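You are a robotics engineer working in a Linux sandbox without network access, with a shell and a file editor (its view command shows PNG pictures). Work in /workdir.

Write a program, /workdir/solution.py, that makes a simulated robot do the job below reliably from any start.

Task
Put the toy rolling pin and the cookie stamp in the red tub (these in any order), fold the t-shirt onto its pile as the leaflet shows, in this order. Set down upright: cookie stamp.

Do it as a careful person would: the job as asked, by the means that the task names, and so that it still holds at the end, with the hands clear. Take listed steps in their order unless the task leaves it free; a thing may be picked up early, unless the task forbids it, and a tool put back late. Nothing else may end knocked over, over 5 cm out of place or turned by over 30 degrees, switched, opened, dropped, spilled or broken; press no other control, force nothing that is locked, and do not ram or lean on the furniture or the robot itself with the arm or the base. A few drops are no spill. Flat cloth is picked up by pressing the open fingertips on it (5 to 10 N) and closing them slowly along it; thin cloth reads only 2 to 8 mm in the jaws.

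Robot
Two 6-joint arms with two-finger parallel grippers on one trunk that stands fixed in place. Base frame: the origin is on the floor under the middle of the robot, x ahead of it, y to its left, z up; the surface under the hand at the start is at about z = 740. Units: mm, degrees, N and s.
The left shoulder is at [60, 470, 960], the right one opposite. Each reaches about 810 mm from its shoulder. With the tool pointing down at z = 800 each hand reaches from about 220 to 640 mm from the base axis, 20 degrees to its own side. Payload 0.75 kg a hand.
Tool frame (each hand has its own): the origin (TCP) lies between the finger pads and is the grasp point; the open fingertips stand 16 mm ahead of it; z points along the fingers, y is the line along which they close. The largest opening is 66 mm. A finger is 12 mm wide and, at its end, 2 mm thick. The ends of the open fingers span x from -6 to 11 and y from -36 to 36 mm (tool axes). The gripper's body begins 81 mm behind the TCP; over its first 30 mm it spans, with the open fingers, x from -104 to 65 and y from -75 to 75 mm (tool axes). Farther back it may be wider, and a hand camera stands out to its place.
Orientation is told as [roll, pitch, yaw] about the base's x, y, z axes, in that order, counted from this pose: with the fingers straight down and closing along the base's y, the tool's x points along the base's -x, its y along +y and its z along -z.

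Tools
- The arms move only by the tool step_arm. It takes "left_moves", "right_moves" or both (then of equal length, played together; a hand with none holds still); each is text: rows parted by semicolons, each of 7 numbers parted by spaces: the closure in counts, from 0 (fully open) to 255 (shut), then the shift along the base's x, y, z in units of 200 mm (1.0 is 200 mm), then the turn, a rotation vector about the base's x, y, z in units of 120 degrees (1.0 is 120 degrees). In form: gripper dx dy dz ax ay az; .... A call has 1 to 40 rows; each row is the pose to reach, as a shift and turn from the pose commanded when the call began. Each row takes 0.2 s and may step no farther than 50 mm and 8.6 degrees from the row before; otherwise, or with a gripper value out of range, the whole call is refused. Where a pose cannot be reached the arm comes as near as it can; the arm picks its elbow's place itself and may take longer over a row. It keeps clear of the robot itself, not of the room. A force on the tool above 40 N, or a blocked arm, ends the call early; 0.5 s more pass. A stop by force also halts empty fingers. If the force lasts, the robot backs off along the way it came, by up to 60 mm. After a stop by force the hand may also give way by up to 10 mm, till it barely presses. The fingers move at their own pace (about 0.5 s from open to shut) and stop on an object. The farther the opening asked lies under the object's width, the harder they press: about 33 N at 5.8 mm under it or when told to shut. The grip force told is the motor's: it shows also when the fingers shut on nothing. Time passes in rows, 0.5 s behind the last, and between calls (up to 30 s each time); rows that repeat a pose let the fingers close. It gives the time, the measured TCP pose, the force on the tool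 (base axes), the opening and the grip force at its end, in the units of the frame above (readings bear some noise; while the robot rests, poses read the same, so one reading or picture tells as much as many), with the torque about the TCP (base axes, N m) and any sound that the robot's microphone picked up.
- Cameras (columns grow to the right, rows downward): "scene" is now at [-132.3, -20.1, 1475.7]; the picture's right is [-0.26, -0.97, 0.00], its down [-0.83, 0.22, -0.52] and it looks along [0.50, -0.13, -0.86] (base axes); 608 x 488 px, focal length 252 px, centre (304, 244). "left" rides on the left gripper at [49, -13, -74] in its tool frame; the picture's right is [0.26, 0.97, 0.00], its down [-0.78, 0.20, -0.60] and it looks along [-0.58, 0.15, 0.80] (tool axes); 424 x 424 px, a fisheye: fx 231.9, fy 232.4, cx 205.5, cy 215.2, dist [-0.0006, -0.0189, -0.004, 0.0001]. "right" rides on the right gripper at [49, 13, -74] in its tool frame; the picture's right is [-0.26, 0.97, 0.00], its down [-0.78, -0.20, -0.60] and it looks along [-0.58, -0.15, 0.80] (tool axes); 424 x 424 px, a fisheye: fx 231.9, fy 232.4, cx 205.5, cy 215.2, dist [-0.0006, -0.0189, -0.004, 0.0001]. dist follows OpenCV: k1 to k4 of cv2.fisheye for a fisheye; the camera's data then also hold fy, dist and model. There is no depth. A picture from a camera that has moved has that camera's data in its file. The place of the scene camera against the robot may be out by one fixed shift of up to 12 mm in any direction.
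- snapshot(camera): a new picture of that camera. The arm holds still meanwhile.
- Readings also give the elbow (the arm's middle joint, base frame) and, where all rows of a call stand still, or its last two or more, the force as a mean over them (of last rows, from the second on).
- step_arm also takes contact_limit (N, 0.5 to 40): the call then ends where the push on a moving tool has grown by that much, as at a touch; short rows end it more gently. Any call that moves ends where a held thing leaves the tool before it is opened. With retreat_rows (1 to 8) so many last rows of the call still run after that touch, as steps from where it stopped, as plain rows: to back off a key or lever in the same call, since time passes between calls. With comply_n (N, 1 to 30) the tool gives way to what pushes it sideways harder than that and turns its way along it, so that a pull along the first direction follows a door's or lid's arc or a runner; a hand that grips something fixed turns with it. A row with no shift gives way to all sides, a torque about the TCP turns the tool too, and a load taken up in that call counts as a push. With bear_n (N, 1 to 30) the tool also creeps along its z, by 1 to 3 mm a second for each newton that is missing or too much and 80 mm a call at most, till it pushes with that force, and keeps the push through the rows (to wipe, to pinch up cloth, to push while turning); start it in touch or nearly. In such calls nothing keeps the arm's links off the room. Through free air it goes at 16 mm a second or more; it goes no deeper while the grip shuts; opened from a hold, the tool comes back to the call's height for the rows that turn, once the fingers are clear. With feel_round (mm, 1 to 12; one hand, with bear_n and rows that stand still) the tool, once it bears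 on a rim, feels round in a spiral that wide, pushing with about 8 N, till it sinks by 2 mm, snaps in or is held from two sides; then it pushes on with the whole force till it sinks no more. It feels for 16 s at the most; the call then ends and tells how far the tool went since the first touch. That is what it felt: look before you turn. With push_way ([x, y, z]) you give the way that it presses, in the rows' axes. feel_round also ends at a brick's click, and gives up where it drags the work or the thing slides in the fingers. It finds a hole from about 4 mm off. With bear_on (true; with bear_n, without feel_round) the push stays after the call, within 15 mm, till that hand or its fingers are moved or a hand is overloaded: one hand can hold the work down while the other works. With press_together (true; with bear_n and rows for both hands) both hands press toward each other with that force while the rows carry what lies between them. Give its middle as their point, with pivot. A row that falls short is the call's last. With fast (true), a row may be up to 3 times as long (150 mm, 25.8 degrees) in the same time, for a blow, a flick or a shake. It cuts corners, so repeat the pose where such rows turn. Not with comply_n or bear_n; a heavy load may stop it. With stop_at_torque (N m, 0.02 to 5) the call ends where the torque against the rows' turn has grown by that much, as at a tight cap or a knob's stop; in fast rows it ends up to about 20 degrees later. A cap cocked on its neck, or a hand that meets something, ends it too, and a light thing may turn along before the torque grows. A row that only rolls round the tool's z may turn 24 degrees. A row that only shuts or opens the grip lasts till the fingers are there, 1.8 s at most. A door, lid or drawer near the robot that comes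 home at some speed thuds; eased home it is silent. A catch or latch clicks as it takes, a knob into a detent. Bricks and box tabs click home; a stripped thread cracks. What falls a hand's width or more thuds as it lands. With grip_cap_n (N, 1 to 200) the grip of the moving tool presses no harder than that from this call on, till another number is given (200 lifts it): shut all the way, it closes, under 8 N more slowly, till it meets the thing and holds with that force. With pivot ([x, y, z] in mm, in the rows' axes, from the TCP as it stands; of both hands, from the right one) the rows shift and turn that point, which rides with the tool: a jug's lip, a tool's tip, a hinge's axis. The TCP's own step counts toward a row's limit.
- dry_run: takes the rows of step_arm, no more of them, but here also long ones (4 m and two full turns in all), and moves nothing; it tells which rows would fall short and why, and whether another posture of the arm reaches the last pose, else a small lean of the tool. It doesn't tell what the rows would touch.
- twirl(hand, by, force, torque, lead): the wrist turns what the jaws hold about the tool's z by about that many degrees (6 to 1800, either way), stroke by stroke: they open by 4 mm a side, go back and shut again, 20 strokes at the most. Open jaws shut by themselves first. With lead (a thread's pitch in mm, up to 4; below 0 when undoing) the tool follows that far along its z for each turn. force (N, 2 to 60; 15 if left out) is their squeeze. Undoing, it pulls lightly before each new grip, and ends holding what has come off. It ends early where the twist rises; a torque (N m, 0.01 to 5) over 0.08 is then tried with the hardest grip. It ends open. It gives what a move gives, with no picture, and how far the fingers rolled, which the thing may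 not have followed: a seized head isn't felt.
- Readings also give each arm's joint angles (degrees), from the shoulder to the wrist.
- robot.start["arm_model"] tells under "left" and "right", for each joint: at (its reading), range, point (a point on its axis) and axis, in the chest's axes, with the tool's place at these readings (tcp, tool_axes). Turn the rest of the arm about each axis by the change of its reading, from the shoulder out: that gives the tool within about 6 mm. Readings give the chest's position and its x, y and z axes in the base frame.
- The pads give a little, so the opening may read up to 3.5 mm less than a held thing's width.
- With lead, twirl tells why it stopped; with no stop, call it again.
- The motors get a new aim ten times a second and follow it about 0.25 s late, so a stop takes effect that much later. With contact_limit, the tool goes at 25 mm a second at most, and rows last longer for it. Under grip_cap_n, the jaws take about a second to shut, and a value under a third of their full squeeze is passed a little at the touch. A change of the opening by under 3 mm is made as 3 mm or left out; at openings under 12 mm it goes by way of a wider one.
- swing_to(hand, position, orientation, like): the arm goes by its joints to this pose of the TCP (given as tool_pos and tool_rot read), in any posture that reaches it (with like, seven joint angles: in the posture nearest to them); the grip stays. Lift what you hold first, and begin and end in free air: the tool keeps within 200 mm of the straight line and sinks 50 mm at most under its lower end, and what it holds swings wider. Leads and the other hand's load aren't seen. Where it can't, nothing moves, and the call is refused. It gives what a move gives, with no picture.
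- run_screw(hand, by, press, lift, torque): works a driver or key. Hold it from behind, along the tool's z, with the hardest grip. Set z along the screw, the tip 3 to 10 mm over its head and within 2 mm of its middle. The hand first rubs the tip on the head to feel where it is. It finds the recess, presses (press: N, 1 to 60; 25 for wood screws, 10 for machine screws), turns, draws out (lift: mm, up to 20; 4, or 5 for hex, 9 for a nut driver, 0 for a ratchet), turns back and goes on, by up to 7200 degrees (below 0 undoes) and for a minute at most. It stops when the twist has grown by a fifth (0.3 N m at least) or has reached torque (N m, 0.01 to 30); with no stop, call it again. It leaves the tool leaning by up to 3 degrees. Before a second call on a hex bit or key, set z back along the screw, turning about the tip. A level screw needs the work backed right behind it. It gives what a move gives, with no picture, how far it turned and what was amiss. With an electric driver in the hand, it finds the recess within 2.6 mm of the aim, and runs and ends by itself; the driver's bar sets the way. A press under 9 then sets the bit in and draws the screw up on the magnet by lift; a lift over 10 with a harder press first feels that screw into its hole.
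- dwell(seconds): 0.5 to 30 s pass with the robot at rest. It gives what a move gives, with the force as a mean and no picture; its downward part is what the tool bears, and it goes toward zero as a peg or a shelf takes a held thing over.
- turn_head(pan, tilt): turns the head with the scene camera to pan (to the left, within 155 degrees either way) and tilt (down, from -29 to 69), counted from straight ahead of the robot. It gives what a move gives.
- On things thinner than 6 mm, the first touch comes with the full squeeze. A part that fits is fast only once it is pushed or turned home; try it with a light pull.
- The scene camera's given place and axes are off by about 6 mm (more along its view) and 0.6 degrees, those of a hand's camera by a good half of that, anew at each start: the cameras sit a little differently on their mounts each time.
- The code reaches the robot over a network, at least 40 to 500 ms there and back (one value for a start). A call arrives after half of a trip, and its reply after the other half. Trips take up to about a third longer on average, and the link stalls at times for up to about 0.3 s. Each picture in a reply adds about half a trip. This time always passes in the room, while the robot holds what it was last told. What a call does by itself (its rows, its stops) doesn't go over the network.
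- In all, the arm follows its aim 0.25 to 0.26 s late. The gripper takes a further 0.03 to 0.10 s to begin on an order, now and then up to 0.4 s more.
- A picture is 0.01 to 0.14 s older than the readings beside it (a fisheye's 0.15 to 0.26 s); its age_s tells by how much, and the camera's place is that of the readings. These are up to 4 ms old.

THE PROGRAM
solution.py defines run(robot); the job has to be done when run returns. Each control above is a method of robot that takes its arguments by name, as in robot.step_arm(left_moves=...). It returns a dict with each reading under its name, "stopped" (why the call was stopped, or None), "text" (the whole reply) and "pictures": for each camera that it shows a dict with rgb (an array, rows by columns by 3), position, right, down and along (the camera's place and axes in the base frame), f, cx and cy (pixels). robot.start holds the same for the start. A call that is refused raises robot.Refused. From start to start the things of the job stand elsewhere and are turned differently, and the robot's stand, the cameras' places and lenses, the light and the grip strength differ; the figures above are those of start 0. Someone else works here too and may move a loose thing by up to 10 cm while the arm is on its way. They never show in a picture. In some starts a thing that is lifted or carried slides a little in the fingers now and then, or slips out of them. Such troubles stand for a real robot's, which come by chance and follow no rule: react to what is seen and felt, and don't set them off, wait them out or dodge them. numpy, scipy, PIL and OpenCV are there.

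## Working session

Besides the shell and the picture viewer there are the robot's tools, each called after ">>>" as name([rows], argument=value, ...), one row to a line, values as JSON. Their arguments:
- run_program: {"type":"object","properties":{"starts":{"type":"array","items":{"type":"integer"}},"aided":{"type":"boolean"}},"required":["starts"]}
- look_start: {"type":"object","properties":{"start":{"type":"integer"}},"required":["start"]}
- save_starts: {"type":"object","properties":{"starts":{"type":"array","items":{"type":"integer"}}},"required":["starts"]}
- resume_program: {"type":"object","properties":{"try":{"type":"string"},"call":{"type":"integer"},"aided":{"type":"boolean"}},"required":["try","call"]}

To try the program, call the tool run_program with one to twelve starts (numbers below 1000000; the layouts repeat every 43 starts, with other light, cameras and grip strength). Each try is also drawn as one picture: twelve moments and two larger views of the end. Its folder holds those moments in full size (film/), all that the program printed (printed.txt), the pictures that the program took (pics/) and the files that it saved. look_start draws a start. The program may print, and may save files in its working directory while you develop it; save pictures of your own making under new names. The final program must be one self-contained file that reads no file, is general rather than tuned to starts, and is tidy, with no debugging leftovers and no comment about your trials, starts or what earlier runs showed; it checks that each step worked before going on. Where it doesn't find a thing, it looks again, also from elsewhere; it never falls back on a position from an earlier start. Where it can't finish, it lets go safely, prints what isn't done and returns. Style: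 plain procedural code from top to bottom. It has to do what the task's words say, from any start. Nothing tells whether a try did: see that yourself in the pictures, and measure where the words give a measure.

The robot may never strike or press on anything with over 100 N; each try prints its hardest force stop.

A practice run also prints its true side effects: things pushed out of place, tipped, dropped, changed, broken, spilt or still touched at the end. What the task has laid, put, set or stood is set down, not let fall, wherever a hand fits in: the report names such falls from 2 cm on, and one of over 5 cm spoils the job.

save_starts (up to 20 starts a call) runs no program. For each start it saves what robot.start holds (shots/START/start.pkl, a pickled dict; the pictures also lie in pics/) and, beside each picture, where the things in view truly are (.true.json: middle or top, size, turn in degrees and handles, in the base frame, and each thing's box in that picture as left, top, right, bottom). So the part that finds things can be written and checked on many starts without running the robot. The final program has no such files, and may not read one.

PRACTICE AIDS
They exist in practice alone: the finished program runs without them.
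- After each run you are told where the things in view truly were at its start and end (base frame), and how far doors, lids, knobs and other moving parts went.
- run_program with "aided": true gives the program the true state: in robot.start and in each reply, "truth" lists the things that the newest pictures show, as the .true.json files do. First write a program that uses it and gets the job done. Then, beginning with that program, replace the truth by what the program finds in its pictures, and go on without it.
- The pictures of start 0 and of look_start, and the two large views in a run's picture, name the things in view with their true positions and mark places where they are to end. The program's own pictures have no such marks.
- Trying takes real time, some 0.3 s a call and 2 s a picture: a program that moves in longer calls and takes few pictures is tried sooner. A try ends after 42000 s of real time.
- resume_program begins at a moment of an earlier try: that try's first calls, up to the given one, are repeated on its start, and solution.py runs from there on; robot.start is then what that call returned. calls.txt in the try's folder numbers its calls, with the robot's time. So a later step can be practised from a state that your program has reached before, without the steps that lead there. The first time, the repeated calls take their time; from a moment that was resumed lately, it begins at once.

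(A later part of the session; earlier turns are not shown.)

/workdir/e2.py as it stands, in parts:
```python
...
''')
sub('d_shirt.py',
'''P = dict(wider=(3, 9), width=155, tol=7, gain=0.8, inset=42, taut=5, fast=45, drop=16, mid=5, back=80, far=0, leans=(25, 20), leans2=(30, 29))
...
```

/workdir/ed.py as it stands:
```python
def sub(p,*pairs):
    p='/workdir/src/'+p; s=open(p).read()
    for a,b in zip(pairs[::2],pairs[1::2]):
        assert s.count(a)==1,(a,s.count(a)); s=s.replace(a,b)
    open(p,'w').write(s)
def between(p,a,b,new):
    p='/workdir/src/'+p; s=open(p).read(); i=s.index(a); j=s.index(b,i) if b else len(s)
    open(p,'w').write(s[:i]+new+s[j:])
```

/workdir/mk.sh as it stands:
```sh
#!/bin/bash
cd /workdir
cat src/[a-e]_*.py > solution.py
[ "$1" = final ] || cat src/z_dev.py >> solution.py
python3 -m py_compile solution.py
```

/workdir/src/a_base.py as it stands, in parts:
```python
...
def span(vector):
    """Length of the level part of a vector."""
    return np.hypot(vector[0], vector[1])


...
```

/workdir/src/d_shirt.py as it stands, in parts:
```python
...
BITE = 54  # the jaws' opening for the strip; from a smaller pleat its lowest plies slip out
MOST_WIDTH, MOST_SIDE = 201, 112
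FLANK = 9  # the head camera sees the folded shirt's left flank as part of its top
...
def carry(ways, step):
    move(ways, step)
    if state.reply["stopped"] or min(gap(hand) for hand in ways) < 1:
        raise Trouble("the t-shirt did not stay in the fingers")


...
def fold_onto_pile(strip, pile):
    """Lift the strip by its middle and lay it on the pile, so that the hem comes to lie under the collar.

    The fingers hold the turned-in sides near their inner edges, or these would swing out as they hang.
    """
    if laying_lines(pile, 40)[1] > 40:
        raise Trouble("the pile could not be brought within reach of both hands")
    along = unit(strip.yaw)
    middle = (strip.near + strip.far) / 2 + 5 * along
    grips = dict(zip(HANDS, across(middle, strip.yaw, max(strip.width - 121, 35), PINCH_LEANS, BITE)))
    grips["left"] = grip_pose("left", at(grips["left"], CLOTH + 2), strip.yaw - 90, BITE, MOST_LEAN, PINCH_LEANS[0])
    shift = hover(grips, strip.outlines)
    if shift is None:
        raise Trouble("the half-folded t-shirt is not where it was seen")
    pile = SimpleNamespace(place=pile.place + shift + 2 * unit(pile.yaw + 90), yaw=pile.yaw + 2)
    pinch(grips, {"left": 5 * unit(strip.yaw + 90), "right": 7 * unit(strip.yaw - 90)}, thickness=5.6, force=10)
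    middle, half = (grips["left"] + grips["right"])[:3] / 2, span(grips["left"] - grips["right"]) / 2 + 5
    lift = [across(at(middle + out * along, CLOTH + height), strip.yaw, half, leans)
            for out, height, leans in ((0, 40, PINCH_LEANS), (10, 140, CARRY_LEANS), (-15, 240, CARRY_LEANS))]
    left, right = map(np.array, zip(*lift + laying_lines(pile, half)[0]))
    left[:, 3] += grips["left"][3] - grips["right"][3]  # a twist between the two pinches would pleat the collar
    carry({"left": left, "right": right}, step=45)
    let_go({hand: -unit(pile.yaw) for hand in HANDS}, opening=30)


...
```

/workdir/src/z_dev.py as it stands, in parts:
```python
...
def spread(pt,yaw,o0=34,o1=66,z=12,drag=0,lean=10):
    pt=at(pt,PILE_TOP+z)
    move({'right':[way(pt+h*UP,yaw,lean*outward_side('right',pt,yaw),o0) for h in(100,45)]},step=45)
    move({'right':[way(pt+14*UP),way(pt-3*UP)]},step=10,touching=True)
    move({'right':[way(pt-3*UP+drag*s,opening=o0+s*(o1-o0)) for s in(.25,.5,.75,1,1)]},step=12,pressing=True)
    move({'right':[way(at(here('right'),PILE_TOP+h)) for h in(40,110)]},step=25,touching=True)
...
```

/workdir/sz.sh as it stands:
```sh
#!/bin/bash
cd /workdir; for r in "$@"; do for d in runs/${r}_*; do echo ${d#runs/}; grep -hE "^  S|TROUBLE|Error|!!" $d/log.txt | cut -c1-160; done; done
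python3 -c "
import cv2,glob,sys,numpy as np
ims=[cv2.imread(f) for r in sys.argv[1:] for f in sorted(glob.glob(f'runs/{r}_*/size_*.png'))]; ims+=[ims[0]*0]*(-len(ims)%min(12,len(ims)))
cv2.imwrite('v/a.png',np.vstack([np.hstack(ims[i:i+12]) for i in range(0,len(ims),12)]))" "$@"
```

>>> resume_program(try="135_start30", call=109, aided=true)

```text
start 30: the program ran to its end; ended at 297 s after 43 calls; force stops 0; side effects: kid pile was pushed out of place; picture: runs/142_start30/film.png
truly, at the start (base frame, mm): toy rolling pin middle [324.0, 22.0, 756.0], turned -90.0 degrees; kid tub top [505.0, 110.0, 744.0], turned -90.0 degrees; cookie stamp middle [452.0, -21.0, 771.0], turned -122.0 degrees; teal t-shirt middle [505.0, -239.0, 742.0], its own corners (two of the hem, then the upper outer ends) [[287.0, -107.0, 742.0], [314.0, -407.0, 743.0], [626.0, -460.0, 743.0], [586.0, -1.0, 743.0]], the middle of its top edge [684.0, -224.0, 742.0], 100% lying open; red tub middle [505.0, 110.0, 762.0], turned -90.0 degrees
truly, at the end (base frame, mm): toy rolling pin middle [502.0, 89.0, 760.0], turned 3.0 degrees; kid tub top [506.0, 105.0, 744.0], turned -90.0 degrees; cookie stamp middle [442.0, 121.0, 775.0], turned -111.0 degrees; teal t-shirt middle [365.0, -271.0, 793.0], its own corners (two of the hem, then the upper outer ends) [[438.0, -228.0, 791.0], [466.0, -329.0, 791.0], [426.0, -260.0, 791.0], [419.0, -287.0, 792.0]], the middle of its top edge [450.0, -227.0, 783.0], 30% lying open; hexagon cake middle [345.0, 510.0, 758.0], turned -90.0 degrees; hexagon cake middle [345.0, 600.0, 758.0], turned -90.0 degrees; jam tart middle [365.0, -815.0, 750.0], turned -90.0 degrees; birthday candle middle [474.0, 620.0, 775.0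], turned -90.0 degrees; low wooden block middle [450.0, 620.0, 753.0], turned -90.0 degrees; chocolate brownie middle [455.0, -815.0, 751.0], turned -95.0 degrees; honey bun middle [365.0, -900.0, 752.0], turned -90.0 degrees; cake square middle [455.0, -900.0, 752.0], turned -86.0 degrees; folded yellow t-shirt middle [364.0, -278.0, 770.0], turned -72.0 degrees; folded pink t-shirt middle [369.0, -280.0, 750.0], turned -74.0 degrees; t-shirt leaflet middle [681.0, -720.0, 873.0], turned -89.0 degrees
```

```bash
cd /workdir && ./sz.sh 142; python3 -c "
import cv2,numpy as np
a=cv2.imread('runs/142_start30/all.png'); a[600:,1500:]=cv2.resize(cv2.imread('runs/142_start30/size_3.png'),(300,300)); a=(255*(a/255.)**.7).astype('u1')
cv2.imwrite('v/a.png',cv2.resize(a,None,fx=.85,fy=.85,interpolation=cv2.INTER_AREA))"
```

```text
142_start30
  S 3 38 rect 197 203 1 u [-96,102] v [-101,102] top 824 neck [98,22] cor [[-84,91],[-78,-76],[77,-94],[89,103]]
```

View /workdir/v/a.png

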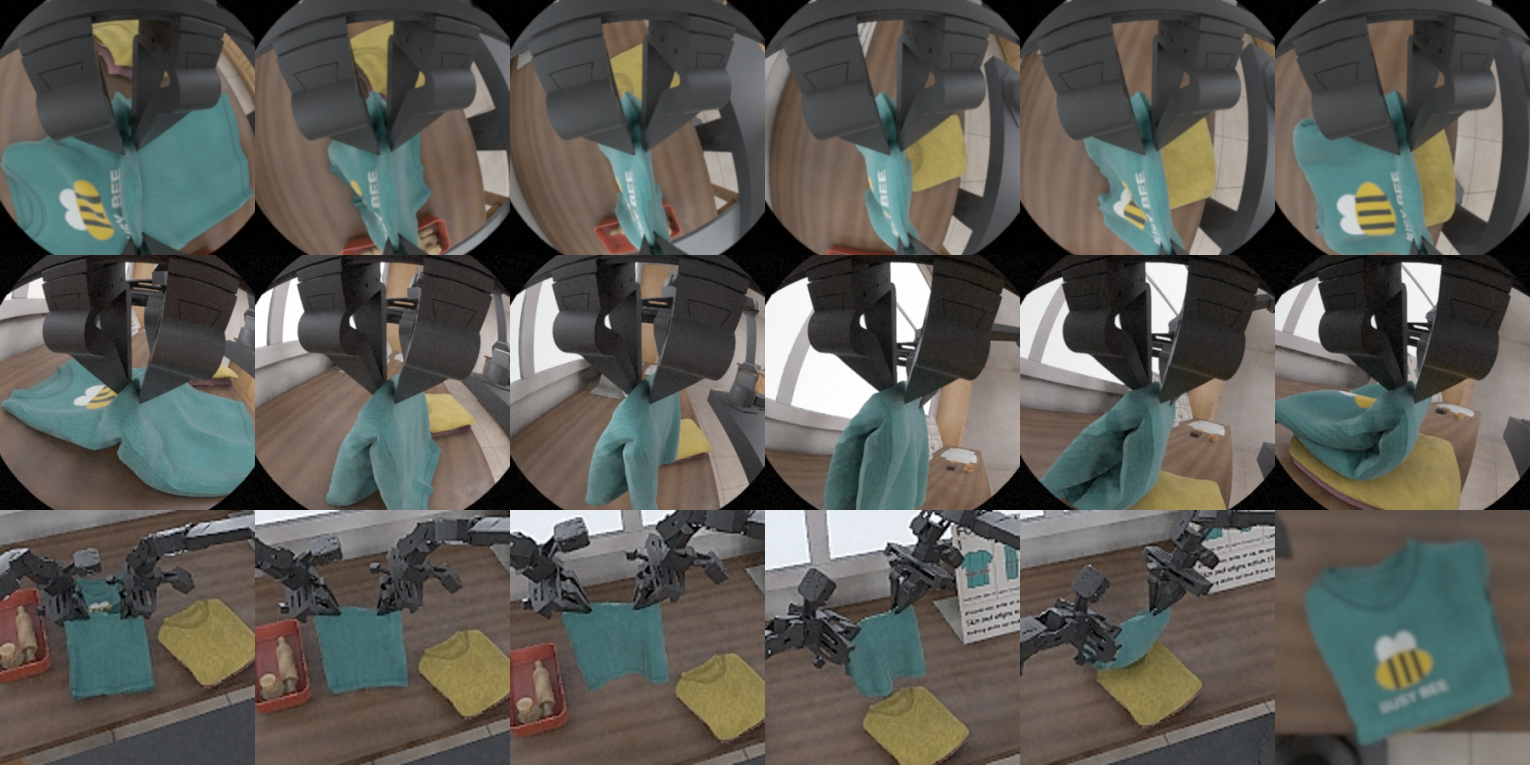

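```bash
cd /workdir && python3 - <<'E'
from ed import sub
sub('d_shirt.py','''    carry({"left": left, "right": right}, step=45)
''','''    carry({"left": left[:SPLIT], "right": right[:SPLIT]}, step=45)
    carry({"left": left[SPLIT:], "right": right[SPLIT:]}, step=SLOW)
''','''span(grips["left"] - grips["right"]) / 2 + 5''','''span(grips["left"] - grips["right"]) / 2 + TAUT''','MOST_WIDTH, MOST_SIDE =','SPLIT, SLOW, TAUT = -2, 18, 5\nMOST_WIDTH, MOST_SIDE =')
E
./mk.sh; E=$(grep '^  B' runs/135_start30/log.txt | cut -d' ' -f5); echo "again($E)" > q/j1; echo "TAUT=10; again($E)" > q/j2;  echo "SPLIT=-3; SLOW=25; again($E)" > q/j3; cat q/j1
```

```text
again([0.0,-0.24,0.17,0.36,1.1,4.11,0.6,0.27,-0.04,-2.94,-0.5,-3.73,7.95,-5.48])
```

>>> resume_program(try="135_start30", call=109, aided=true)

```text
start 30: the program ran to its end; ended at 282 s after 19 calls; force stops 0; side effects: kid pile was pushed out of place; picture: runs/143_start30/film.png
truly, at the start (base frame, mm): toy rolling pin middle [324.0, 22.0, 756.0], turned -90.0 degrees; kid tub top [505.0, 110.0, 744.0], turned -90.0 degrees; cookie stamp middle [452.0, -21.0, 771.0], turned -122.0 degrees; teal t-shirt middle [505.0, -239.0, 742.0], its own corners (two of the hem, then the upper outer ends) [[287.0, -107.0, 742.0], [314.0, -407.0, 743.0], [626.0, -460.0, 743.0], [586.0, -1.0, 743.0]], the middle of its top edge [684.0, -224.0, 742.0], 100% lying open; red tub middle [505.0, 110.0, 762.0], turned -90.0 degrees
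truly, at the end (base frame, mm): toy rolling pin middle [502.0, 89.0, 760.0], turned 3.0 degrees; kid tub top [506.0, 105.0, 744.0], turned -90.0 degrees; cookie stamp middle [442.0, 121.0, 775.0], turned -111.0 degrees; teal t-shirt middle [365.0, -272.0, 795.0], its own corners (two of the hem, then the upper outer ends) [[438.0, -226.0, 786.0], [464.0, -335.0, 793.0], [424.0, -259.0, 794.0], [414.0, -307.0, 805.0]], the middle of its top edge [443.0, -240.0, 782.0], 28% lying open; hexagon cake middle [345.0, 510.0, 758.0], turned -90.0 degrees; hexagon cake middle [345.0, 600.0, 758.0], turned -90.0 degrees; jam tart middle [365.0, -815.0, 750.0], turned -90.0 degrees; birthday candle middle [474.0, 620.0, 775.0], turned -90.0 degrees; low wooden block middle [450.0, 620.0, 753.0], turned -90.0 degrees; chocolate brownie middle [455.0, -815.0, 751.0], turned -95.0 degrees; honey bun middle [365.0, -900.0, 752.0], turned -90.0 degrees; cake square middle [455.0, -900.0, 752.0], turned -86.0 degrees; folded yellow t-shirt middle [364.0, -278.0, 770.0], turned -72.0 degrees; folded pink t-shirt middle [369.0, -280.0, 750.0], turned -74.0 degrees; t-shirt leaflet middle [681.0, -720.0, 873.0], turned -89.0 degrees
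```

>>> resume_program(try="135_start30", call=109, aided=true)

```text
start 30: the program ran to its end; ended at 283 s after 19 calls; force stops 0; side effects: kid pile was pushed out of place; picture: runs/144_start30/film.png
truly, at the start (base frame, mm): toy rolling pin middle [324.0, 22.0, 756.0], turned -90.0 degrees; kid tub top [505.0, 110.0, 744.0], turned -90.0 degrees; cookie stamp middle [452.0, -21.0, 771.0], turned -122.0 degrees; teal t-shirt middle [505.0, -239.0, 742.0], its own corners (two of the hem, then the upper outer ends) [[287.0, -107.0, 742.0], [314.0, -407.0, 743.0], [626.0, -460.0, 743.0], [586.0, -1.0, 743.0]], the middle of its top edge [684.0, -224.0, 742.0], 100% lying open; red tub middle [505.0, 110.0, 762.0], turned -90.0 degrees
truly, at the end (base frame, mm): toy rolling pin middle [502.0, 89.0, 760.0], turned 3.0 degrees; kid tub top [506.0, 105.0, 744.0], turned -90.0 degrees; cookie stamp middle [442.0, 121.0, 775.0], turned -111.0 degrees; teal t-shirt middle [369.0, -278.0, 794.0], its own corners (two of the hem, then the upper outer ends) [[438.0, -229.0, 785.0], [469.0, -327.0, 790.0], [417.0, -261.0, 790.0], [423.0, -292.0, 798.0]], the middle of its top edge [458.0, -238.0, 781.0], 30% lying open; hexagon cake middle [345.0, 510.0, 758.0], turned -90.0 degrees; hexagon cake middle [345.0, 600.0, 758.0], turned -90.0 degrees; jam tart middle [365.0, -815.0, 750.0], turned -90.0 degrees; low wooden block middle [450.0, 620.0, 753.0], turned -90.0 degrees; chocolate brownie middle [455.0, -815.0, 751.0], turned -95.0 degrees; honey bun middle [365.0, -900.0, 752.0], turned -90.0 degrees; cake square middle [455.0, -900.0, 752.0], turned -86.0 degrees; folded yellow t-shirt middle [364.0, -278.0, 770.0],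 turned -72.0 degrees; folded pink t-shirt middle [369.0, -280.0, 750.0], turned -74.0 degrees; t-shirt leaflet middle [681.0, -720.0, 873.0], turned -89.0 degrees
```

>>> resume_program(try="135_start30", call=109, aided=true)

```text
start 30: the program ran to its end; ended at 283 s after 19 calls; force stops 0; side effects: kid pile was pushed out of place; picture: runs/145_start30/film.png
truly, at the start (base frame, mm): toy rolling pin middle [324.0, 22.0, 756.0], turned -90.0 degrees; kid tub top [505.0, 110.0, 744.0], turned -90.0 degrees; cookie stamp middle [452.0, -21.0, 771.0], turned -122.0 degrees; teal t-shirt middle [505.0, -239.0, 742.0], its own corners (two of the hem, then the upper outer ends) [[287.0, -107.0, 742.0], [314.0, -407.0, 743.0], [626.0, -460.0, 743.0], [586.0, -1.0, 743.0]], the middle of its top edge [684.0, -224.0, 742.0], 100% lying open; red tub middle [505.0, 110.0, 762.0], turned -90.0 degrees
truly, at the end (base frame, mm): toy rolling pin middle [502.0, 89.0, 760.0], turned 3.0 degrees; kid tub top [506.0, 105.0, 744.0], turned -90.0 degrees; cookie stamp middle [442.0, 121.0, 775.0], turned -111.0 degrees; teal t-shirt middle [369.0, -273.0, 795.0], its own corners (two of the hem, then the upper outer ends) [[446.0, -247.0, 787.0], [461.0, -319.0, 793.0], [428.0, -270.0, 799.0], [422.0, -298.0, 807.0]], the middle of its top edge [457.0, -237.0, 794.0], 28% lying open; hexagon cake middle [345.0, 510.0, 758.0], turned -90.0 degrees; hexagon cake middle [345.0, 600.0, 758.0], turned -90.0 degrees; jam tart middle [365.0, -815.0, 750.0], turned -90.0 degrees; low wooden block middle [450.0, 620.0, 753.0], turned -90.0 degrees; chocolate brownie middle [455.0, -815.0, 751.0], turned -95.0 degrees; honey bun middle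 [365.0, -900.0, 752.0], turned -90.0 degrees; cake square middle [455.0, -900.0, 752.0], turned -86.0 degrees; folded yellow t-shirt middle [364.0, -278.0, 770.0], turned -72.0 degrees; folded pink t-shirt middle [369.0, -280.0, 750.0], turned -74.0 degrees; t-shirt leaflet middle [681.0, -720.0, 873.0], turned -89.0 degrees
```

```bash
cd /workdir; ./sz.sh 143 144 145; grep -hE "^#.*(carry<)" runs/14[345]*/log.txt | cut -c1-100; cat > big.py <<'E'
import cv2
cv2.imwrite('v/a.png',cv2.resize(cv2.imread('v/a.png'),None,fx=1.6,fy=1.6,interpolation=cv2.INTER_CUBIC))
E
python3 big.py
```

```text
143_start30
  S 3 14 rect 193 197 -1 u [-95,99] v [-103,95] top 826 neck [87,12] cor [[-82,91],[-83,-74],[73,-97],[95,93]]
144_start30
  S 3 14 rect 197 200 0 u [-94,104] v [-107,93] top 819 neck [102,9] cor [[-81,82],[-80,-88],[82,-99],[96,92]]
145_start30
  S 3 14 rect 195 194 -4 u [-92,106] v [-102,93] top 833 neck [101,10] cor [[-73,92],[-81,-71],[78,-87],[97,91]]
#10 266 [113] carry<carry l [389,-229,909,-65,23,-54] e [4,-1,4] F [-2,3,0] w 7.0 q [64,61,0,33,7,26
#10 266 [113] carry<carry r [420,-310,909,-69,-10,27] e [2,5,-2] F [7,4,-1] w 6.6 q [9,16,0,101,32,7
#11 268 [140] carry<carry l [283,-252,803,-65,17,-48] e [3,0,3] F [0,-2,2] w 7.0 q [73,67,0,37,-4,24
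#11 268 [140] carry<carry r [314,-334,803,-69,-10,27] e [0,-1,2] F [0,6,3] w 6.7 q [7,13,0,132,41,50
#10 266 [156] carry<carry l [387,-224,909,-65,22,-52] e [3,-3,10] F [0,-1,1] w 7.2 q [64,61,0,31,6,3
#10 266 [156] carry<carry r [422,-314,909,-69,-10,27] e [1,7,-2] F [6,5,0] w 6.1 q [9,16,0,101,33,73
#11 269 [224] carry<carry l [283,-252,803,-65,17,-48] e [3,1,5] F [3,-10,2] w 6.9 q [73,66,0,39,-4,2
#11 269 [224] carry<carry r [318,-343,803,-69,-10,27] e [0,-3,1] F [0,6,3] w 6.1 q [5,14,0,132,40,51
#10 266 [140] carry<carry l [452,-205,962,-65,28,-58] e [5,-2,9] F [2,-3,2] w 7.0 q [58,60,0,29,13,2
#10 266 [140] carry<carry r [482,-286,962,-69,-10,27] e [-1,4,1] F [2,2,3] w 6.6 q [11,24,0,78,31,85
#11 269 [197] carry<carry l [284,-252,803,-65,17,-48] e [2,-1,-1] F [3,-8,4] w 7.4 q [73,68,0,37,-5,
#11 269 [197] carry<carry r [314,-333,803,-69,-10,27] e [2,-1,-2] F [0,4,4] w 6.6 q [7,14,0,132,41,5
```

View /workdir/v/a.png

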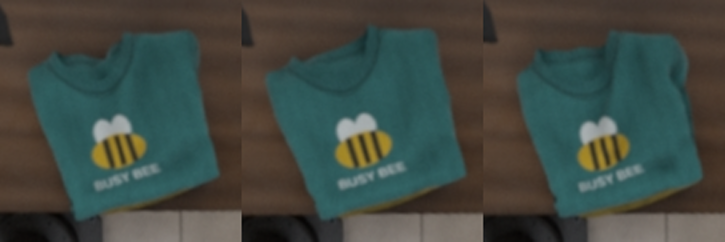

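```bash
cd /workdir && python3 - <<'E'
from ed import sub
sub('d_shirt.py','''    carry({"left": left[:SPLIT], "right": right[:SPLIT]}, step=45)
    carry({"left": left[SPLIT:], "right": right[SPLIT:]}, step=SLOW)
''','''    carry({"left": left[:-2], "right": right[:-2]}, step=45)
    carry({"left": left[-2:], "right": right[-2:]}, step=18)
''',''' / 2 + TAUT''',''' / 2 + 8''','SPLIT, SLOW, TAUT = -2, 18, 5\n','',
'''swing out as they hang.
''','''swing out as they hang.
    The last stretch is slow, so that waves in the cloth have time to spread.
''')
E
./mk.sh; ls q
```

```text
(no output)
```

>>> run_program(starts=[336,30,334,265,301,308,311,312,314,317,318,320], aided=true)

```text
start 336: the program ran to its end; ended at 335 s after 155 calls; force stops 0; side effects: none; picture: runs/146_start336/film.png
truly, at the start (base frame, mm): toy rolling pin middle [277.0, 52.0, 756.0], turned -84.0 degrees; kid tub top [455.0, 160.0, 744.0], turned -90.0 degrees; cookie stamp middle [387.0, 19.0, 771.0], turned -101.0 degrees; teal t-shirt middle [455.0, -190.0, 742.0], its own corners (two of the hem, then the upper outer ends) [[237.0, -57.0, 742.0], [264.0, -357.0, 743.0], [576.0, -410.0, 743.0], [536.0, 49.0, 743.0]], the middle of its top edge [634.0, -174.0, 742.0], 100% lying open; red tub middle [455.0, 160.0, 762.0], turned -90.0 degrees
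truly, at the end (base frame, mm): toy rolling pin middle [458.0, 145.0, 760.0], turned 3.0 degrees; kid tub top [456.0, 156.0, 744.0], turned -90.0 degrees; cookie stamp middle [388.0, 171.0, 775.0], turned -89.0 degrees; teal t-shirt middle [369.0, -494.0, 792.0], its own corners (two of the hem, then the upper outer ends) [[457.0, -454.0, 788.0], [459.0, -534.0, 790.0], [407.0, -503.0, 788.0], [426.0, -518.0, 792.0]], the middle of its top edge [466.0, -488.0, 784.0], 29% lying open; hexagon cake middle [295.0, 560.0, 758.0], turned -90.0 degrees; folded yellow t-shirt middle [374.0, -495.0, 770.0], turned -86.0 degrees; jam tart middle [315.0, -765.0, 750.0], turned -90.0 degrees; folded pink t-shirt middle [379.0, -497.0, 750.0], turned -87.0 degrees; chocolate brownie middle [405.0, -765.0, 751.0], turned -95.0 degrees; honey bun middle [315.0, -850.0, 752.0], turned -90.0 degrees; cake square middle [405.0, -850.0, 752.0], turned -86.0 degrees; t-shirt leaflet middle [649.0, -695.0, 873.0], turned -85.0 degrees; red tub middle [456.0, 156.0, 762.0], turned -90.0 degrees; white pastry box inner wall middle [390.0, -952.0, 741.0], turned to 0.0 degrees (shut 90.0, open 0.0); white pastry box wall top middle [390.0, -979.0, 741.0], turned to -0.0 degrees (shut 90.0, open 0.0)
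truly, parts that move: white pastry box inner wall turns from 90 (shut) to 0 (open) degrees: 0 at the start, 0 to 0 on the way, 0 at the end; white pastry box wall top turns from 90 (shut) to 0 (open) degrees: -0 at the start, -0 to -0 on the way, -0 at the end; white pastry box front wall turns from 90 (shut) to 0 (open) degrees: -0 at the start, -0 to -0 on the way, -0 at the end

start 30: the program ran to its end; ended at 409 s after 172 calls; force stops 0; side effects: none; picture: runs/146_start30/film.png
truly, at the start (base frame, mm): toy rolling pin middle [324.0, 22.0, 756.0], turned -90.0 degrees; kid tub top [505.0, 110.0, 744.0], turned -90.0 degrees; cookie stamp middle [452.0, -21.0, 771.0], turned -122.0 degrees; teal t-shirt middle [505.0, -239.0, 742.0], its own corners (two of the hem, then the upper outer ends) [[287.0, -107.0, 742.0], [314.0, -407.0, 743.0], [626.0, -460.0, 743.0], [586.0, -1.0, 743.0]], the middle of its top edge [684.0, -224.0, 742.0], 100% lying open; red tub middle [505.0, 110.0, 762.0], turned -90.0 degrees
truly, at the end (base frame, mm): toy rolling pin middle [502.0, 90.0, 760.0], turned 5.0 degrees; kid tub top [506.0, 104.0, 744.0], turned -90.0 degrees; cookie stamp middle [442.0, 121.0, 775.0], turned -111.0 degrees; teal t-shirt middle [420.0, -633.0, 791.0], its own corners (two of the hem, then the upper outer ends) [[495.0, -597.0, 787.0], [502.0, -663.0, 794.0], [476.0, -627.0, 792.0], [481.0, -651.0, 799.0]], the middle of its top edge [508.0, -583.0, 783.0], 30% lying open; folded yellow t-shirt middle [422.0, -640.0, 770.0], turned -73.0 degrees; hexagon cake middle [345.0, 510.0, 758.0], turned -90.0 degrees; folded pink t-shirt middle [427.0, -633.0, 750.0], turned -73.0 degrees; hexagon cake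 middle [345.0, 600.0, 758.0], turned -90.0 degrees; jam tart middle [365.0, -815.0, 750.0], turned -90.0 degrees; birthday candle middle [474.0, 620.0, 775.0], turned -90.0 degrees; low wooden block middle [450.0, 620.0, 753.0], turned -90.0 degrees; chocolate brownie middle [455.0, -815.0, 751.0], turned -95.0 degrees; honey bun middle [365.0, -900.0, 752.0], turned -90.0 degrees; cake square middle [455.0, -900.0, 752.0], turned -86.0 degrees; t-shirt leaflet middle [681.0, -720.0, 873.0], turned -89.0 degrees
truly, parts that move: white pastry box inner wall turns from 90 (shut) to 0 (open) degrees: 0 at the start, 0 to 0 on the way, 0 at the end; white pastry box front wall turns from 90 (shut) to 0 (open) degrees: -0 at the start, -0 to -0 on the way, -0 at the end; white pastry box right front ear turns from 90 (shut) to 0 (open) degrees: -0 at the start, -0 to -0 on the way, -0 at the end

start 334: the program ran to its end; ended at 373 s after 194 calls; force stops 0; side effects: none; picture: runs/146_start334/film.png
truly, at the start (base frame, mm): toy rolling pin middle [333.0, 130.0, 756.0], turned 115.0 degrees; kid tub top [505.0, 110.0, 744.0], turned -90.0 degrees; cookie stamp middle [372.0, -54.0, 771.0], turned -76.0 degrees; teal t-shirt middle [505.0, -239.0, 742.0], its own corners (two of the hem, then the upper outer ends) [[287.0, -107.0, 742.0], [314.0, -407.0, 743.0], [626.0, -460.0, 743.0], [586.0, -1.0, 743.0]], the middle of its top edge [684.0, -224.0, 742.0], 100% lying open; red tub middle [505.0, 110.0, 762.0], turned -90.0 degrees
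truly, at the end (base frame, mm): toy rolling pin middle [523.0, 92.0, 760.0], turned -177.0 degrees; kid tub top [510.0, 107.0, 744.0], turned -90.0 degrees; cookie stamp middle [443.0, 121.0, 775.0], turned -57.0 degrees; teal t-shirt middle [401.0, -620.0, 793.0], its own corners (two of the hem, then the upper outer ends) [[474.0, -592.0, 790.0], [477.0, -650.0, 788.0], [442.0, -623.0, 785.0], [457.0, -660.0, 799.0]], the middle of its top edge [500.0, -626.0, 782.0], 28% lying open; folded yellow t-shirt middle [409.0, -624.0, 770.0], turned -93.0 degrees; hexagon cake middle [345.0, 510.0, 758.0], turned -90.0 degrees; folded pink t-shirt middle [414.0, -628.0, 750.0], turned -93.0 degrees; hexagon cake middle [345.0, 600.0, 758.0], turned -90.0 degrees; jam tart middle [365.0, -815.0, 750.0], turned -90.0 degrees; chocolate brownie middle [455.0, -815.0, 751.0], turned -95.0 degrees; low wooden block middle [450.0, 620.0, 753.0], turned -90.0 degrees; honey bun middle [365.0, -900.0, 752.0], turned -90.0 degrees; cake square middle [455.0, -900.0, 752.0], turned -86.0 degrees; t-shirt leaflet middle [660.0, -725.0, 873.0], turned -89.0 degrees
truly, parts that move: white pastry box inner wall turns from 90 (shut) to 0 (open) degrees: 0 at the start, 0 to 0 on the way, 0 at the end; white pastry box wall top turns from 90 (shut) to 0 (open) degrees: -0 at the start, -0 to -0 on the way, -0 at the end; white pastry box front wall turns from 90 (shut) to 0 (open) degrees: -0 at the start, -0 to -0 on the way, -0 at the end

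start 265: the program ran to its end; ended at 297 s after 148 calls; force stops 0; side effects: none; picture: runs/146_start265/film.png
truly, at the start (base frame, mm): toy rolling pin middle [317.0, 130.0, 756.0], turned -86.0 degrees; kid tub top [505.0, 210.0, 744.0], turned -90.0 degrees; cookie stamp middle [448.0, 100.0, 771.0], turned -117.0 degrees; teal t-shirt middle [505.0, -140.0, 742.0], its own corners (two of the hem, then the upper outer ends) [[287.0, -7.0, 742.0], [314.0, -307.0, 743.0], [626.0, -360.0, 743.0], [586.0, 99.0, 743.0]], the middle of its top edge [684.0, -124.0, 742.0], 100% lying open; red tub middle [505.0, 210.0, 762.0], turned -90.0 degrees
truly, at the end (base frame, mm): toy rolling pin middle [502.0, 187.0, 760.0], turned 7.0 degrees; kid tub top [505.0, 203.0, 744.0], turned -90.0 degrees; cookie stamp middle [440.0, 217.0, 775.0], turned -105.0 degrees; teal t-shirt middle [426.0, -521.0, 793.0], its own corners (two of the hem, then the upper outer ends) [[513.0, -502.0, 789.0], [494.0, -552.0, 787.0], [460.0, -551.0, 797.0], [457.0, -587.0, 799.0]], the middle of its top edge [523.0, -556.0, 780.0], 28% lying open; jam tart middle [365.0, -715.0, 750.0], turned -90.0 degrees; folded yellow t-shirt middle [425.0, -525.0, 770.0], turned -108.0 degrees; folded pink t-shirt middle [426.0, -531.0, 750.0], turned -109.0 degrees; hexagon cake middle [345.0, 610.0, 758.0], turned -90.0 degrees; chocolate brownie middle [455.0, -715.0, 751.0], turned -95.0 degrees; honey bun middle [365.0, -800.0, 752.0], turned -90.0 degrees; cake square middle [455.0, -800.0, 752.0], turned -86.0 degrees; hexagon cake middle [345.0, 700.0, 758.0], turned -90.0 degrees; red tub middle [505.0, 203.0, 762.0], turned -90.0 degrees; birthday candle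 middle [474.0, 720.0, 775.0], turned -90.0 degrees; low wooden block middle [450.0, 720.0, 753.0], turned -90.0 degrees; white pastry box inner wall middle [440.0, -902.0, 741.0], turned to 0.0 degrees (shut 90.0, open 0.0)
truly, parts that move: white pastry box inner wall turns from 90 (shut) to 0 (open) degrees: 0 at the start, 0 to 0 on the way, 0 at the end; white pastry box right front ear turns from 90 (shut) to 0 (open) degrees: -0 at the start, -0 to -0 on the way, -0 at the end; white pastry box wall top turns from 90 (shut) to 0 (open) degrees: -0 at the start, -0 to -0 on the way, -0 at the end; white pastry box front wall turns from 90 (shut) to 0 (open) degrees: -0 at the start, -0 to -0 on the way, -0 at the end

start 301: the program ran to its end; ended at 336 s after 155 calls; force stops 0; side effects: none; picture: runs/146_start301/film.png
truly, at the start (base frame, mm): toy rolling pin middle [337.0, 117.0, 756.0], turned -70.0 degrees; kid tub top [505.0, 110.0, 744.0], turned -90.0 degrees; cookie stamp middle [446.0, -34.0, 771.0], turned -109.0 degrees; teal t-shirt middle [505.0, -240.0, 742.0], its own corners (two of the hem, then the upper outer ends) [[287.0, -107.0, 742.0], [314.0, -407.0, 743.0], [626.0, -460.0, 743.0], [586.0, -1.0, 743.0]], the middle of its top edge [684.0, -224.0, 742.0], 100% lying open; red tub middle [505.0, 110.0, 762.0], turned -90.0 degrees
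truly, at the end (base frame, mm): toy rolling pin middle [507.0, 88.0, 760.0], turned 7.0 degrees; kid tub top [506.0, 102.0, 744.0], turned -91.0 degrees; cookie stamp middle [442.0, 115.0, 775.0], turned -100.0 degrees; teal t-shirt middle [419.0, -568.0, 791.0], its own corners (two of the hem, then the upper outer ends) [[494.0, -505.0, 785.0], [511.0, -594.0, 790.0], [457.0, -555.0, 791.0], [481.0, -580.0, 796.0]], the middle of its top edge [511.0, -527.0, 783.0], 30% lying open; folded yellow t-shirt middle [423.0, -565.0, 770.0], turned -74.0 degrees; hexagon cake middle [345.0, 510.0, 758.0], turned -90.0 degrees; folded pink t-shirt middle [428.0, -563.0, 750.0], turned -75.0 degrees; hexagon cake middle [345.0, 600.0, 758.0], turned -90.0 degrees; jam tart middle [365.0, -815.0, 750.0], turned -90.0 degrees; birthday candle middle [474.0, 570.0, 775.0], turned -90.0 degrees; birthday candle middle [474.0, 620.0, 775.0], turned -90.0 degrees; chocolate brownie middle [455.0, -815.0, 751.0], turned -95.0 degrees; low wooden block middle [450.0, 620.0, 753.0], turned -90.0 degrees; honey bun middle [365.0, -900.0, 752.0], turned -90.0 degrees; cake square middle [455.0, -900.0, 752.0], turned -86.0 degrees
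truly, parts that move: white pastry box inner wall turns from 90 (shut) to 0 (open) degrees: 0 at the start, 0 to 0 on the way, 0 at the end

start 308: the program ran to its end; ended at 332 s after 164 calls; force stops 0; side effects: none; picture: runs/146_start308/film.png
truly, at the start (base frame, mm): toy rolling pin middle [317.0, 131.0, 756.0], turned -86.0 degrees; kid tub top [505.0, 210.0, 744.0], turned -90.0 degrees; cookie stamp middle [448.0, 100.0, 771.0], turned -117.0 degrees; teal t-shirt middle [505.0, -139.0, 742.0], its own corners (two of the hem, then the upper outer ends) [[287.0, -7.0, 742.0], [314.0, -307.0, 743.0], [626.0, -360.0, 743.0], [585.0, 99.0, 743.0]], the middle of its top edge [684.0, -124.0, 742.0], 100% lying open; red tub middle [505.0, 210.0, 762.0], turned -90.0 degrees
truly, at the end (base frame, mm): toy rolling pin middle [503.0, 198.0, 760.0], turned 3.0 degrees; kid tub top [505.0, 210.0, 744.0], turned -90.0 degrees; cookie stamp middle [435.0, 226.0, 775.0], turned -106.0 degrees; teal t-shirt middle [421.0, -526.0, 793.0], its own corners (two of the hem, then the upper outer ends) [[518.0, -516.0, 784.0], [495.0, -577.0, 784.0], [462.0, -535.0, 797.0], [464.0, -573.0, 802.0]], the middle of its top edge [503.0, -555.0, 784.0], 29% lying open; jam tart middle [365.0, -715.0, 750.0], turned -90.0 degrees; folded yellow t-shirt middle [425.0, -524.0, 770.0], turned -106.0 degrees; folded pink t-shirt middle [427.0, -530.0, 750.0], turned -107.0 degrees; hexagon cake middle [345.0, 610.0, 758.0], turned -90.0 degrees; chocolate brownie middle [455.0, -715.0, 751.0], turned -95.0 degrees; honey bun middle [365.0, -800.0, 752.0], turned -90.0 degrees; cake square middle [455.0, -800.0, 752.0], turned -86.0 degrees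; red tub middle [505.0, 210.0, 762.0], turned -90.0 degrees; white pastry box inner wall middle [440.0, -901.0, 741.0], turned to 0.0 degrees (shut 90.0, open 0.0); low wooden block middle [450.0, 720.0, 753.0], turned -90.0 degrees; white pastry box right front ear middle [334.0, -956.0, 741.0], turned to -0.0 degrees (shut 90.0, open 0.0); white pastry box wall top middle [440.0, -929.0, 741.0], turned to -0.0 degrees (shut 90.0, open 0.0)
truly, parts that move: white pastry box inner wall turns from 90 (shut) to 0 (open) degrees: 0 at the start, 0 to 0 on the way, 0 at the end; white pastry box right front ear turns from 90 (shut) to 0 (open) degrees: -0 at the start, -0 to -0 on the way, -0 at the end; white pastry box wall top turns from 90 (shut) to 0 (open) degrees: -0 at the start, -0 to -0 on the way, -0 at the end; white pastry box front wall turns from 90 (shut) to 0 (open) degrees: -0 at the start, -0 to -0 on the way, -0 at the end

start 311: the program ran to its end; ended at 387 s after 167 calls; force stops 0; side effects: none; picture: runs/146_start311/film.png
truly, at the start (base frame, mm): toy rolling pin middle [327.0, 166.0, 756.0], turned 119.0 degrees; kid tub top [505.0, 160.0, 744.0], turned -90.0 degrees; cookie stamp middle [368.0, 19.0, 771.0], turned -51.0 degrees; teal t-shirt middle [505.0, -190.0, 742.0], its own corners (two of the hem, then the upper outer ends) [[287.0, -57.0, 742.0], [314.0, -357.0, 743.0], [626.0, -410.0, 743.0], [586.0, 49.0, 743.0]], the middle of its top edge [684.0, -174.0, 742.0], 100% lying open; red tub middle [505.0, 160.0, 762.0], turned -90.0 degrees
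truly, at the end (base frame, mm): toy rolling pin middle [507.0, 146.0, 760.0], turned -176.0 degrees; kid tub top [505.0, 160.0, 744.0], turned -90.0 degrees; cookie stamp middle [439.0, 178.0, 775.0], turned -33.0 degrees; teal t-shirt middle [407.0, -587.0, 791.0], its own corners (two of the hem, then the upper outer ends) [[491.0, -536.0, 786.0], [487.0, -618.0, 789.0], [449.0, -595.0, 788.0], [450.0, -621.0, 802.0]], the middle of its top edge [511.0, -590.0, 782.0], 31% lying open; folded yellow t-shirt middle [411.0, -587.0, 770.0], turned -89.0 degrees; folded pink t-shirt middle [418.0, -589.0, 750.0], turned -89.0 degrees; hexagon cake middle [345.0, 560.0, 758.0], turned -90.0 degrees; jam tart middle [365.0, -765.0, 750.0], turned -90.0 degrees; chocolate brownie middle [455.0, -765.0, 751.0], turned -95.0 degrees; hexagon cake middle [345.0, 650.0, 758.0], turned -90.0 degrees; honey bun middle [365.0, -850.0, 752.0], turned -90.0 degrees; cake square middle [455.0, -850.0, 752.0], turned -86.0 degrees; low wooden block middle [450.0, 670.0, 753.0], turned -90.0 degrees; red tub middle [505.0, 160.0, 762.0], turned -90.0 degrees; white pastry box inner wall middle [440.0, -952.0, 741.0], turned to 0.0 degrees (shut 90.0, open 0.0); t-shirt leaflet middle [706.0, -704.0, 873.0], turned -86.0 degrees
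truly, parts that move: white pastry box inner wall turns from 90 (shut) to 0 (open) degrees: 0 at the start, 0 to 0 on the way, 0 at the end; white pastry box wall top turns from 90 (shut) to 0 (open) degrees: -0 at the start, -0 to -0 on the way, -0 at the end; white pastry box front wall turns from 90 (shut) to 0 (open) degrees: -0 at the start, -0 to -0 on the way, -0 at the end; white pastry box right front ear turns from 90 (shut) to 0 (open) degrees: -0 at the start, -0 to -0 on the way, -0 at the end

start 312: the program ran to its end; ended at 453 s after 202 calls; force stops 0; side effects: none; picture: runs/146_start312/film.png
truly, at the start (base frame, mm): toy rolling pin middle [354.0, 167.0, 756.0], turned -96.0 degrees; kid tub top [555.0, 160.0, 744.0], turned -90.0 degrees; cookie stamp middle [430.0, 37.0, 771.0], turned -104.0 degrees; teal t-shirt middle [555.0, -190.0, 742.0], its own corners (two of the hem, then the upper outer ends) [[337.0, -57.0, 742.0], [364.0, -357.0, 743.0], [676.0, -410.0, 743.0], [636.0, 49.0, 743.0]], the middle of its top edge [734.0, -174.0, 742.0], 100% lying open; red tub middle [555.0, 160.0, 762.0], turned -90.0 degrees
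truly, at the end (base frame, mm): toy rolling pin middle [555.0, 141.0, 760.0], turned 4.0 degrees; kid tub top [557.0, 153.0, 744.0], turned -90.0 degrees; cookie stamp middle [486.0, 173.0, 775.0], turned -88.0 degrees; teal t-shirt middle [446.0, -582.0, 792.0], its own corners (two of the hem, then the upper outer ends) [[530.0, -553.0, 790.0], [531.0, -662.0, 786.0], [502.0, -576.0, 789.0], [498.0, -602.0, 790.0]], the middle of its top edge [542.0, -569.0, 785.0], 30% lying open; folded yellow t-shirt middle [448.0, -579.0, 770.0], turned -86.0 degrees; hexagon cake middle [395.0, 560.0, 758.0], turned -90.0 degrees; folded pink t-shirt middle [454.0, -579.0, 750.0], turned -85.0 degrees; jam tart middle [415.0, -765.0, 750.0], turned -90.0 degrees; hexagon cake middle [395.0, 650.0, 758.0], turned -90.0 degrees; chocolate brownie middle [505.0, -765.0, 751.0], turned -95.0 degrees; honey bun middle [415.0, -850.0, 752.0], turned -90.0 degrees; cake square middle [505.0, -850.0, 752.0], turned -86.0 degrees; low wooden block middle [500.0, 670.0, 753.0], turned -90.0 degrees; t-shirt leaflet middle [704.0, -653.0, 873.0], turned -90.0 degrees; white pastry box inner wall middle [490.0, -952.0, 741.0], turned to 0.0 degrees (shut 90.0, open 0.0)
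truly, parts that move: white pastry box inner wall turns from 90 (shut) to 0 (open) degrees: 0 at the start, 0 to 0 on the way, 0 at the end; white pastry box wall top turns from 90 (shut) to 0 (open) degrees: -0 at the start, -0 to -0 on the way, -0 at the end; white pastry box front wall turns from 90 (shut) to 0 (open) degrees: -0 at the start, -0 to -0 on the way, -0 at the end; white pastry box right front ear turns from 90 (shut) to 0 (open) degrees: -0 at the start, -0 to -0 on the way, -0 at the end

start 314: the program ran to its end; ended at 375 s after 184 calls; force stops 0; side effects: none; picture: runs/146_start314/film.png
truly, at the start (base frame, mm): toy rolling pin middle [327.0, 151.0, 756.0], turned 67.0 degrees; kid tub top [505.0, 110.0, 744.0], turned -90.0 degrees; cookie stamp middle [442.0, -51.0, 771.0], turned -58.0 degrees; teal t-shirt middle [505.0, -239.0, 742.0], its own corners (two of the hem, then the upper outer ends) [[287.0, -107.0, 742.0], [314.0, -407.0, 743.0], [626.0, -460.0, 743.0], [586.0, -1.0, 743.0]], the middle of its top edge [684.0, -224.0, 742.0], 100% lying open; red tub middle [505.0, 110.0, 762.0], turned -90.0 degrees
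truly, at the end (base frame, mm): toy rolling pin middle [509.0, 98.0, 760.0], turned -176.0 degrees; kid tub top [505.0, 110.0, 744.0], turned -90.0 degrees; cookie stamp middle [434.0, 131.0, 775.0], turned -45.0 degrees; teal t-shirt middle [397.0, -584.0, 793.0], its own corners (two of the hem, then the upper outer ends) [[466.0, -569.0, 784.0], [486.0, -594.0, 785.0], [396.0, -513.0, 785.0], [440.0, -634.0, 799.0]], the middle of its top edge [497.0, -576.0, 787.0], 26% lying open; folded yellow t-shirt middle [402.0, -584.0, 770.0], turned -89.0 degrees; hexagon cake middle [345.0, 510.0, 758.0], turned -90.0 degrees; folded pink t-shirt middle [406.0, -589.0, 750.0], turned -90.0 degrees; hexagon cake middle [345.0, 600.0, 758.0], turned -90.0 degrees; jam tart middle [365.0, -815.0, 750.0], turned -90.0 degrees; low wooden block middle [450.0, 620.0, 753.0], turned -90.0 degrees; chocolate brownie middle [455.0, -815.0, 751.0], turned -95.0 degrees; honey bun middle [365.0, -900.0, 752.0], turned -90.0 degrees; cake square middle [455.0, -900.0, 752.0], turned -86.0 degrees; t-shirt leaflet middle [683.0, -751.0, 873.0], turned -82.0 degrees
truly, parts that move: white pastry box inner wall turns from 90 (shut) to 0 (open) degrees: 0 at the start, 0 to 0 on the way, 0 at the end; white pastry box wall top turns from 90 (shut) to 0 (open) degrees: -0 at the start, -0 to -0 on the way, -0 at the end

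start 317: the program ran to its end; ended at 372 s after 163 calls; force stops 0; side effects: none; picture: runs/146_start317/film.png
truly, at the start (base frame, mm): toy rolling pin middle [282.0, 118.0, 756.0], turned -81.0 degrees; kid tub top [455.0, 160.0, 744.0], turned -90.0 degrees; cookie stamp middle [383.0, 33.0, 771.0], turned -99.0 degrees; teal t-shirt middle [455.0, -190.0, 742.0], its own corners (two of the hem, then the upper outer ends) [[237.0, -57.0, 742.0], [264.0, -357.0, 743.0], [576.0, -410.0, 743.0], [536.0, 49.0, 743.0]], the middle of its top edge [634.0, -174.0, 742.0], 100% lying open; red tub middle [455.0, 160.0, 762.0], turned -90.0 degrees
truly, at the end (base frame, mm): toy rolling pin middle [456.0, 148.0, 760.0], turned 3.0 degrees; kid tub top [455.0, 160.0, 744.0], turned -90.0 degrees; cookie stamp middle [390.0, 176.0, 775.0], turned -87.0 degrees; teal t-shirt middle [377.0, -535.0, 793.0], its own corners (two of the hem, then the upper outer ends) [[458.0, -559.0, 787.0], [430.0, -603.0, 791.0], [407.0, -547.0, 789.0], [412.0, -583.0, 797.0]], the middle of its top edge [465.0, -577.0, 782.0], 29% lying open; folded yellow t-shirt middle [384.0, -540.0, 770.0], turned -120.0 degrees; folded pink t-shirt middle [382.0, -544.0, 750.0], turned -118.0 degrees; hexagon cake middle [295.0, 560.0, 758.0], turned -90.0 degrees; jam tart middle [315.0, -765.0, 750.0], turned -90.0 degrees; chocolate brownie middle [405.0, -765.0, 751.0], turned -95.0 degrees; hexagon cake middle [295.0, 650.0, 758.0], turned -90.0 degrees; honey bun middle [315.0, -850.0, 752.0], turned -90.0 degrees; cake square middle [405.0, -850.0, 752.0], turned -86.0 degrees; birthday candle middle [424.0, 670.0, 775.0], turned -90.0 degrees; low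 wooden block middle [400.0, 670.0, 753.0], turned -90.0 degrees; t-shirt leaflet middle [647.0, -669.0, 873.0], turned -84.0 degrees; red tub middle [455.0, 160.0, 762.0], turned -90.0 degrees
truly, parts that move: white pastry box inner wall turns from 90 (shut) to 0 (open) degrees: 0 at the start, 0 to 0 on the way, 0 at the end; white pastry box wall top turns from 90 (shut) to 0 (open) degrees: -0 at the start, -0 to -0 on the way, -0 at the end

start 318: the program ran to its end; ended at 439 s after 188 calls; force stops 0; side effects: none; picture: runs/146_start318/film.png
truly, at the start (base frame, mm): toy rolling pin middle [316.0, 63.0, 756.0], turned -97.0 degrees; kid tub top [505.0, 110.0, 744.0], turned -90.0 degrees; cookie stamp middle [397.0, -10.0, 771.0], turned -102.0 degrees; teal t-shirt middle [505.0, -240.0, 742.0], its own corners (two of the hem, then the upper outer ends) [[287.0, -107.0, 742.0], [314.0, -407.0, 743.0], [626.0, -460.0, 743.0], [586.0, -1.0, 743.0]], the middle of its top edge [684.0, -224.0, 742.0], 100% lying open; red tub middle [505.0, 110.0, 762.0], turned -90.0 degrees
truly, at the end (base frame, mm): toy rolling pin middle [506.0, 87.0, 760.0], turned 6.0 degrees; kid tub top [504.0, 102.0, 744.0], turned -88.0 degrees; cookie stamp middle [439.0, 113.0, 775.0], turned -87.0 degrees; teal t-shirt middle [417.0, -618.0, 791.0], its own corners (two of the hem, then the upper outer ends) [[510.0, -600.0, 784.0], [485.0, -669.0, 790.0], [461.0, -625.0, 787.0], [484.0, -645.0, 791.0]], the middle of its top edge [519.0, -633.0, 782.0], 31% lying open; folded yellow t-shirt middle [423.0, -619.0, 770.0], turned -96.0 degrees; hexagon cake middle [345.0, 510.0, 758.0], turned -90.0 degrees; folded pink t-shirt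 middle [427.0, -624.0, 750.0], turned -96.0 degrees; hexagon cake middle [345.0, 600.0, 758.0], turned -90.0 degrees; birthday candle middle [474.0, 570.0, 775.0], turned -90.0 degrees; jam tart middle [365.0, -815.0, 750.0], turned -90.0 degrees; low wooden block middle [450.0, 620.0, 753.0], turned -90.0 degrees; chocolate brownie middle [455.0, -815.0, 751.0], turned -95.0 degrees; honey bun middle [365.0, -900.0, 752.0], turned -90.0 degrees; cake square middle [455.0, -900.0, 752.0], turned -86.0 degrees
truly, parts that move: white pastry box inner wall turns from 90 (shut) to 0 (open) degrees: 0 at the start, 0 to 0 on the way, 0 at the end; white pastry box wall top turns from 90 (shut) to 0 (open) degrees: -0 at the start, -0 to -0 on the way, -0 at the end; white pastry box front wall turns from 90 (shut) to 0 (open) degrees: -0 at the start, -0 to -0 on the way, -0 at the end

start 320: the program ran to its end; ended at 346 s after 166 calls; force stops 0; side effects: none; picture: runs/146_start320/film.png
truly, at the start (base frame, mm): toy rolling pin middle [284.0, 159.0, 756.0], turned -68.0 degrees; kid tub top [455.0, 160.0, 744.0], turned -90.0 degrees; cookie stamp middle [306.0, -7.0, 771.0], turned -73.0 degrees; teal t-shirt middle [455.0, -190.0, 742.0], its own corners (two of the hem, then the upper outer ends) [[237.0, -57.0, 742.0], [264.0, -357.0, 743.0], [576.0, -410.0, 743.0], [536.0, 49.0, 743.0]], the middle of its top edge [634.0, -174.0, 742.0], 100% lying open; red tub middle [455.0, 160.0, 762.0], turned -90.0 degrees
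truly, at the end (base frame, mm): toy rolling pin middle [456.0, 146.0, 760.0], turned 6.0 degrees; kid tub top [455.0, 157.0, 744.0], turned -90.0 degrees; cookie stamp middle [391.0, 173.0, 775.0], turned -53.0 degrees; teal t-shirt middle [377.0, -549.0, 792.0], its own corners (two of the hem, then the upper outer ends) [[447.0, -521.0, 784.0], [456.0, -564.0, 788.0], [409.0, -538.0, 794.0], [444.0, -585.0, 797.0]], the middle of its top edge [480.0, -544.0, 781.0], 30% lying open; folded yellow t-shirt middle [380.0, -548.0, 770.0], turned -81.0 degrees; folded pink t-shirt middle [384.0, -548.0, 750.0], turned -81.0 degrees; hexagon cake middle [295.0, 560.0, 758.0], turned -90.0 degrees; jam tart middle [315.0, -765.0, 750.0], turned -90.0 degrees; chocolate brownie middle [405.0, -765.0, 751.0], turned -95.0 degrees; birthday candle middle [424.0, 620.0, 775.0], turned -90.0 degrees; hexagon cake middle [295.0, 650.0, 758.0], turned -90.0 degrees; honey bun middle [315.0, -850.0, 752.0], turned -90.0 degrees; birthday candle middle [424.0, 670.0, 775.0], turned -90.0 degrees; cake square middle [405.0, -850.0, 752.0], turned -86.0 degrees; low wooden block middle [400.0, 670.0, 753.0], turned -90.0 degrees; t-shirt leaflet middle [668.0, -669.0, 873.0], turned -89.0 degrees
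truly, parts that move: white pastry box inner wall turns from 90 (shut) to 0 (open) degrees: 0 at the start, 0 to 0 on the way, 0 at the end; white pastry box wall top turns from 90 (shut) to 0 (open) degrees: -0 at the start, -0 to -0 on the way, -0 at the end
```

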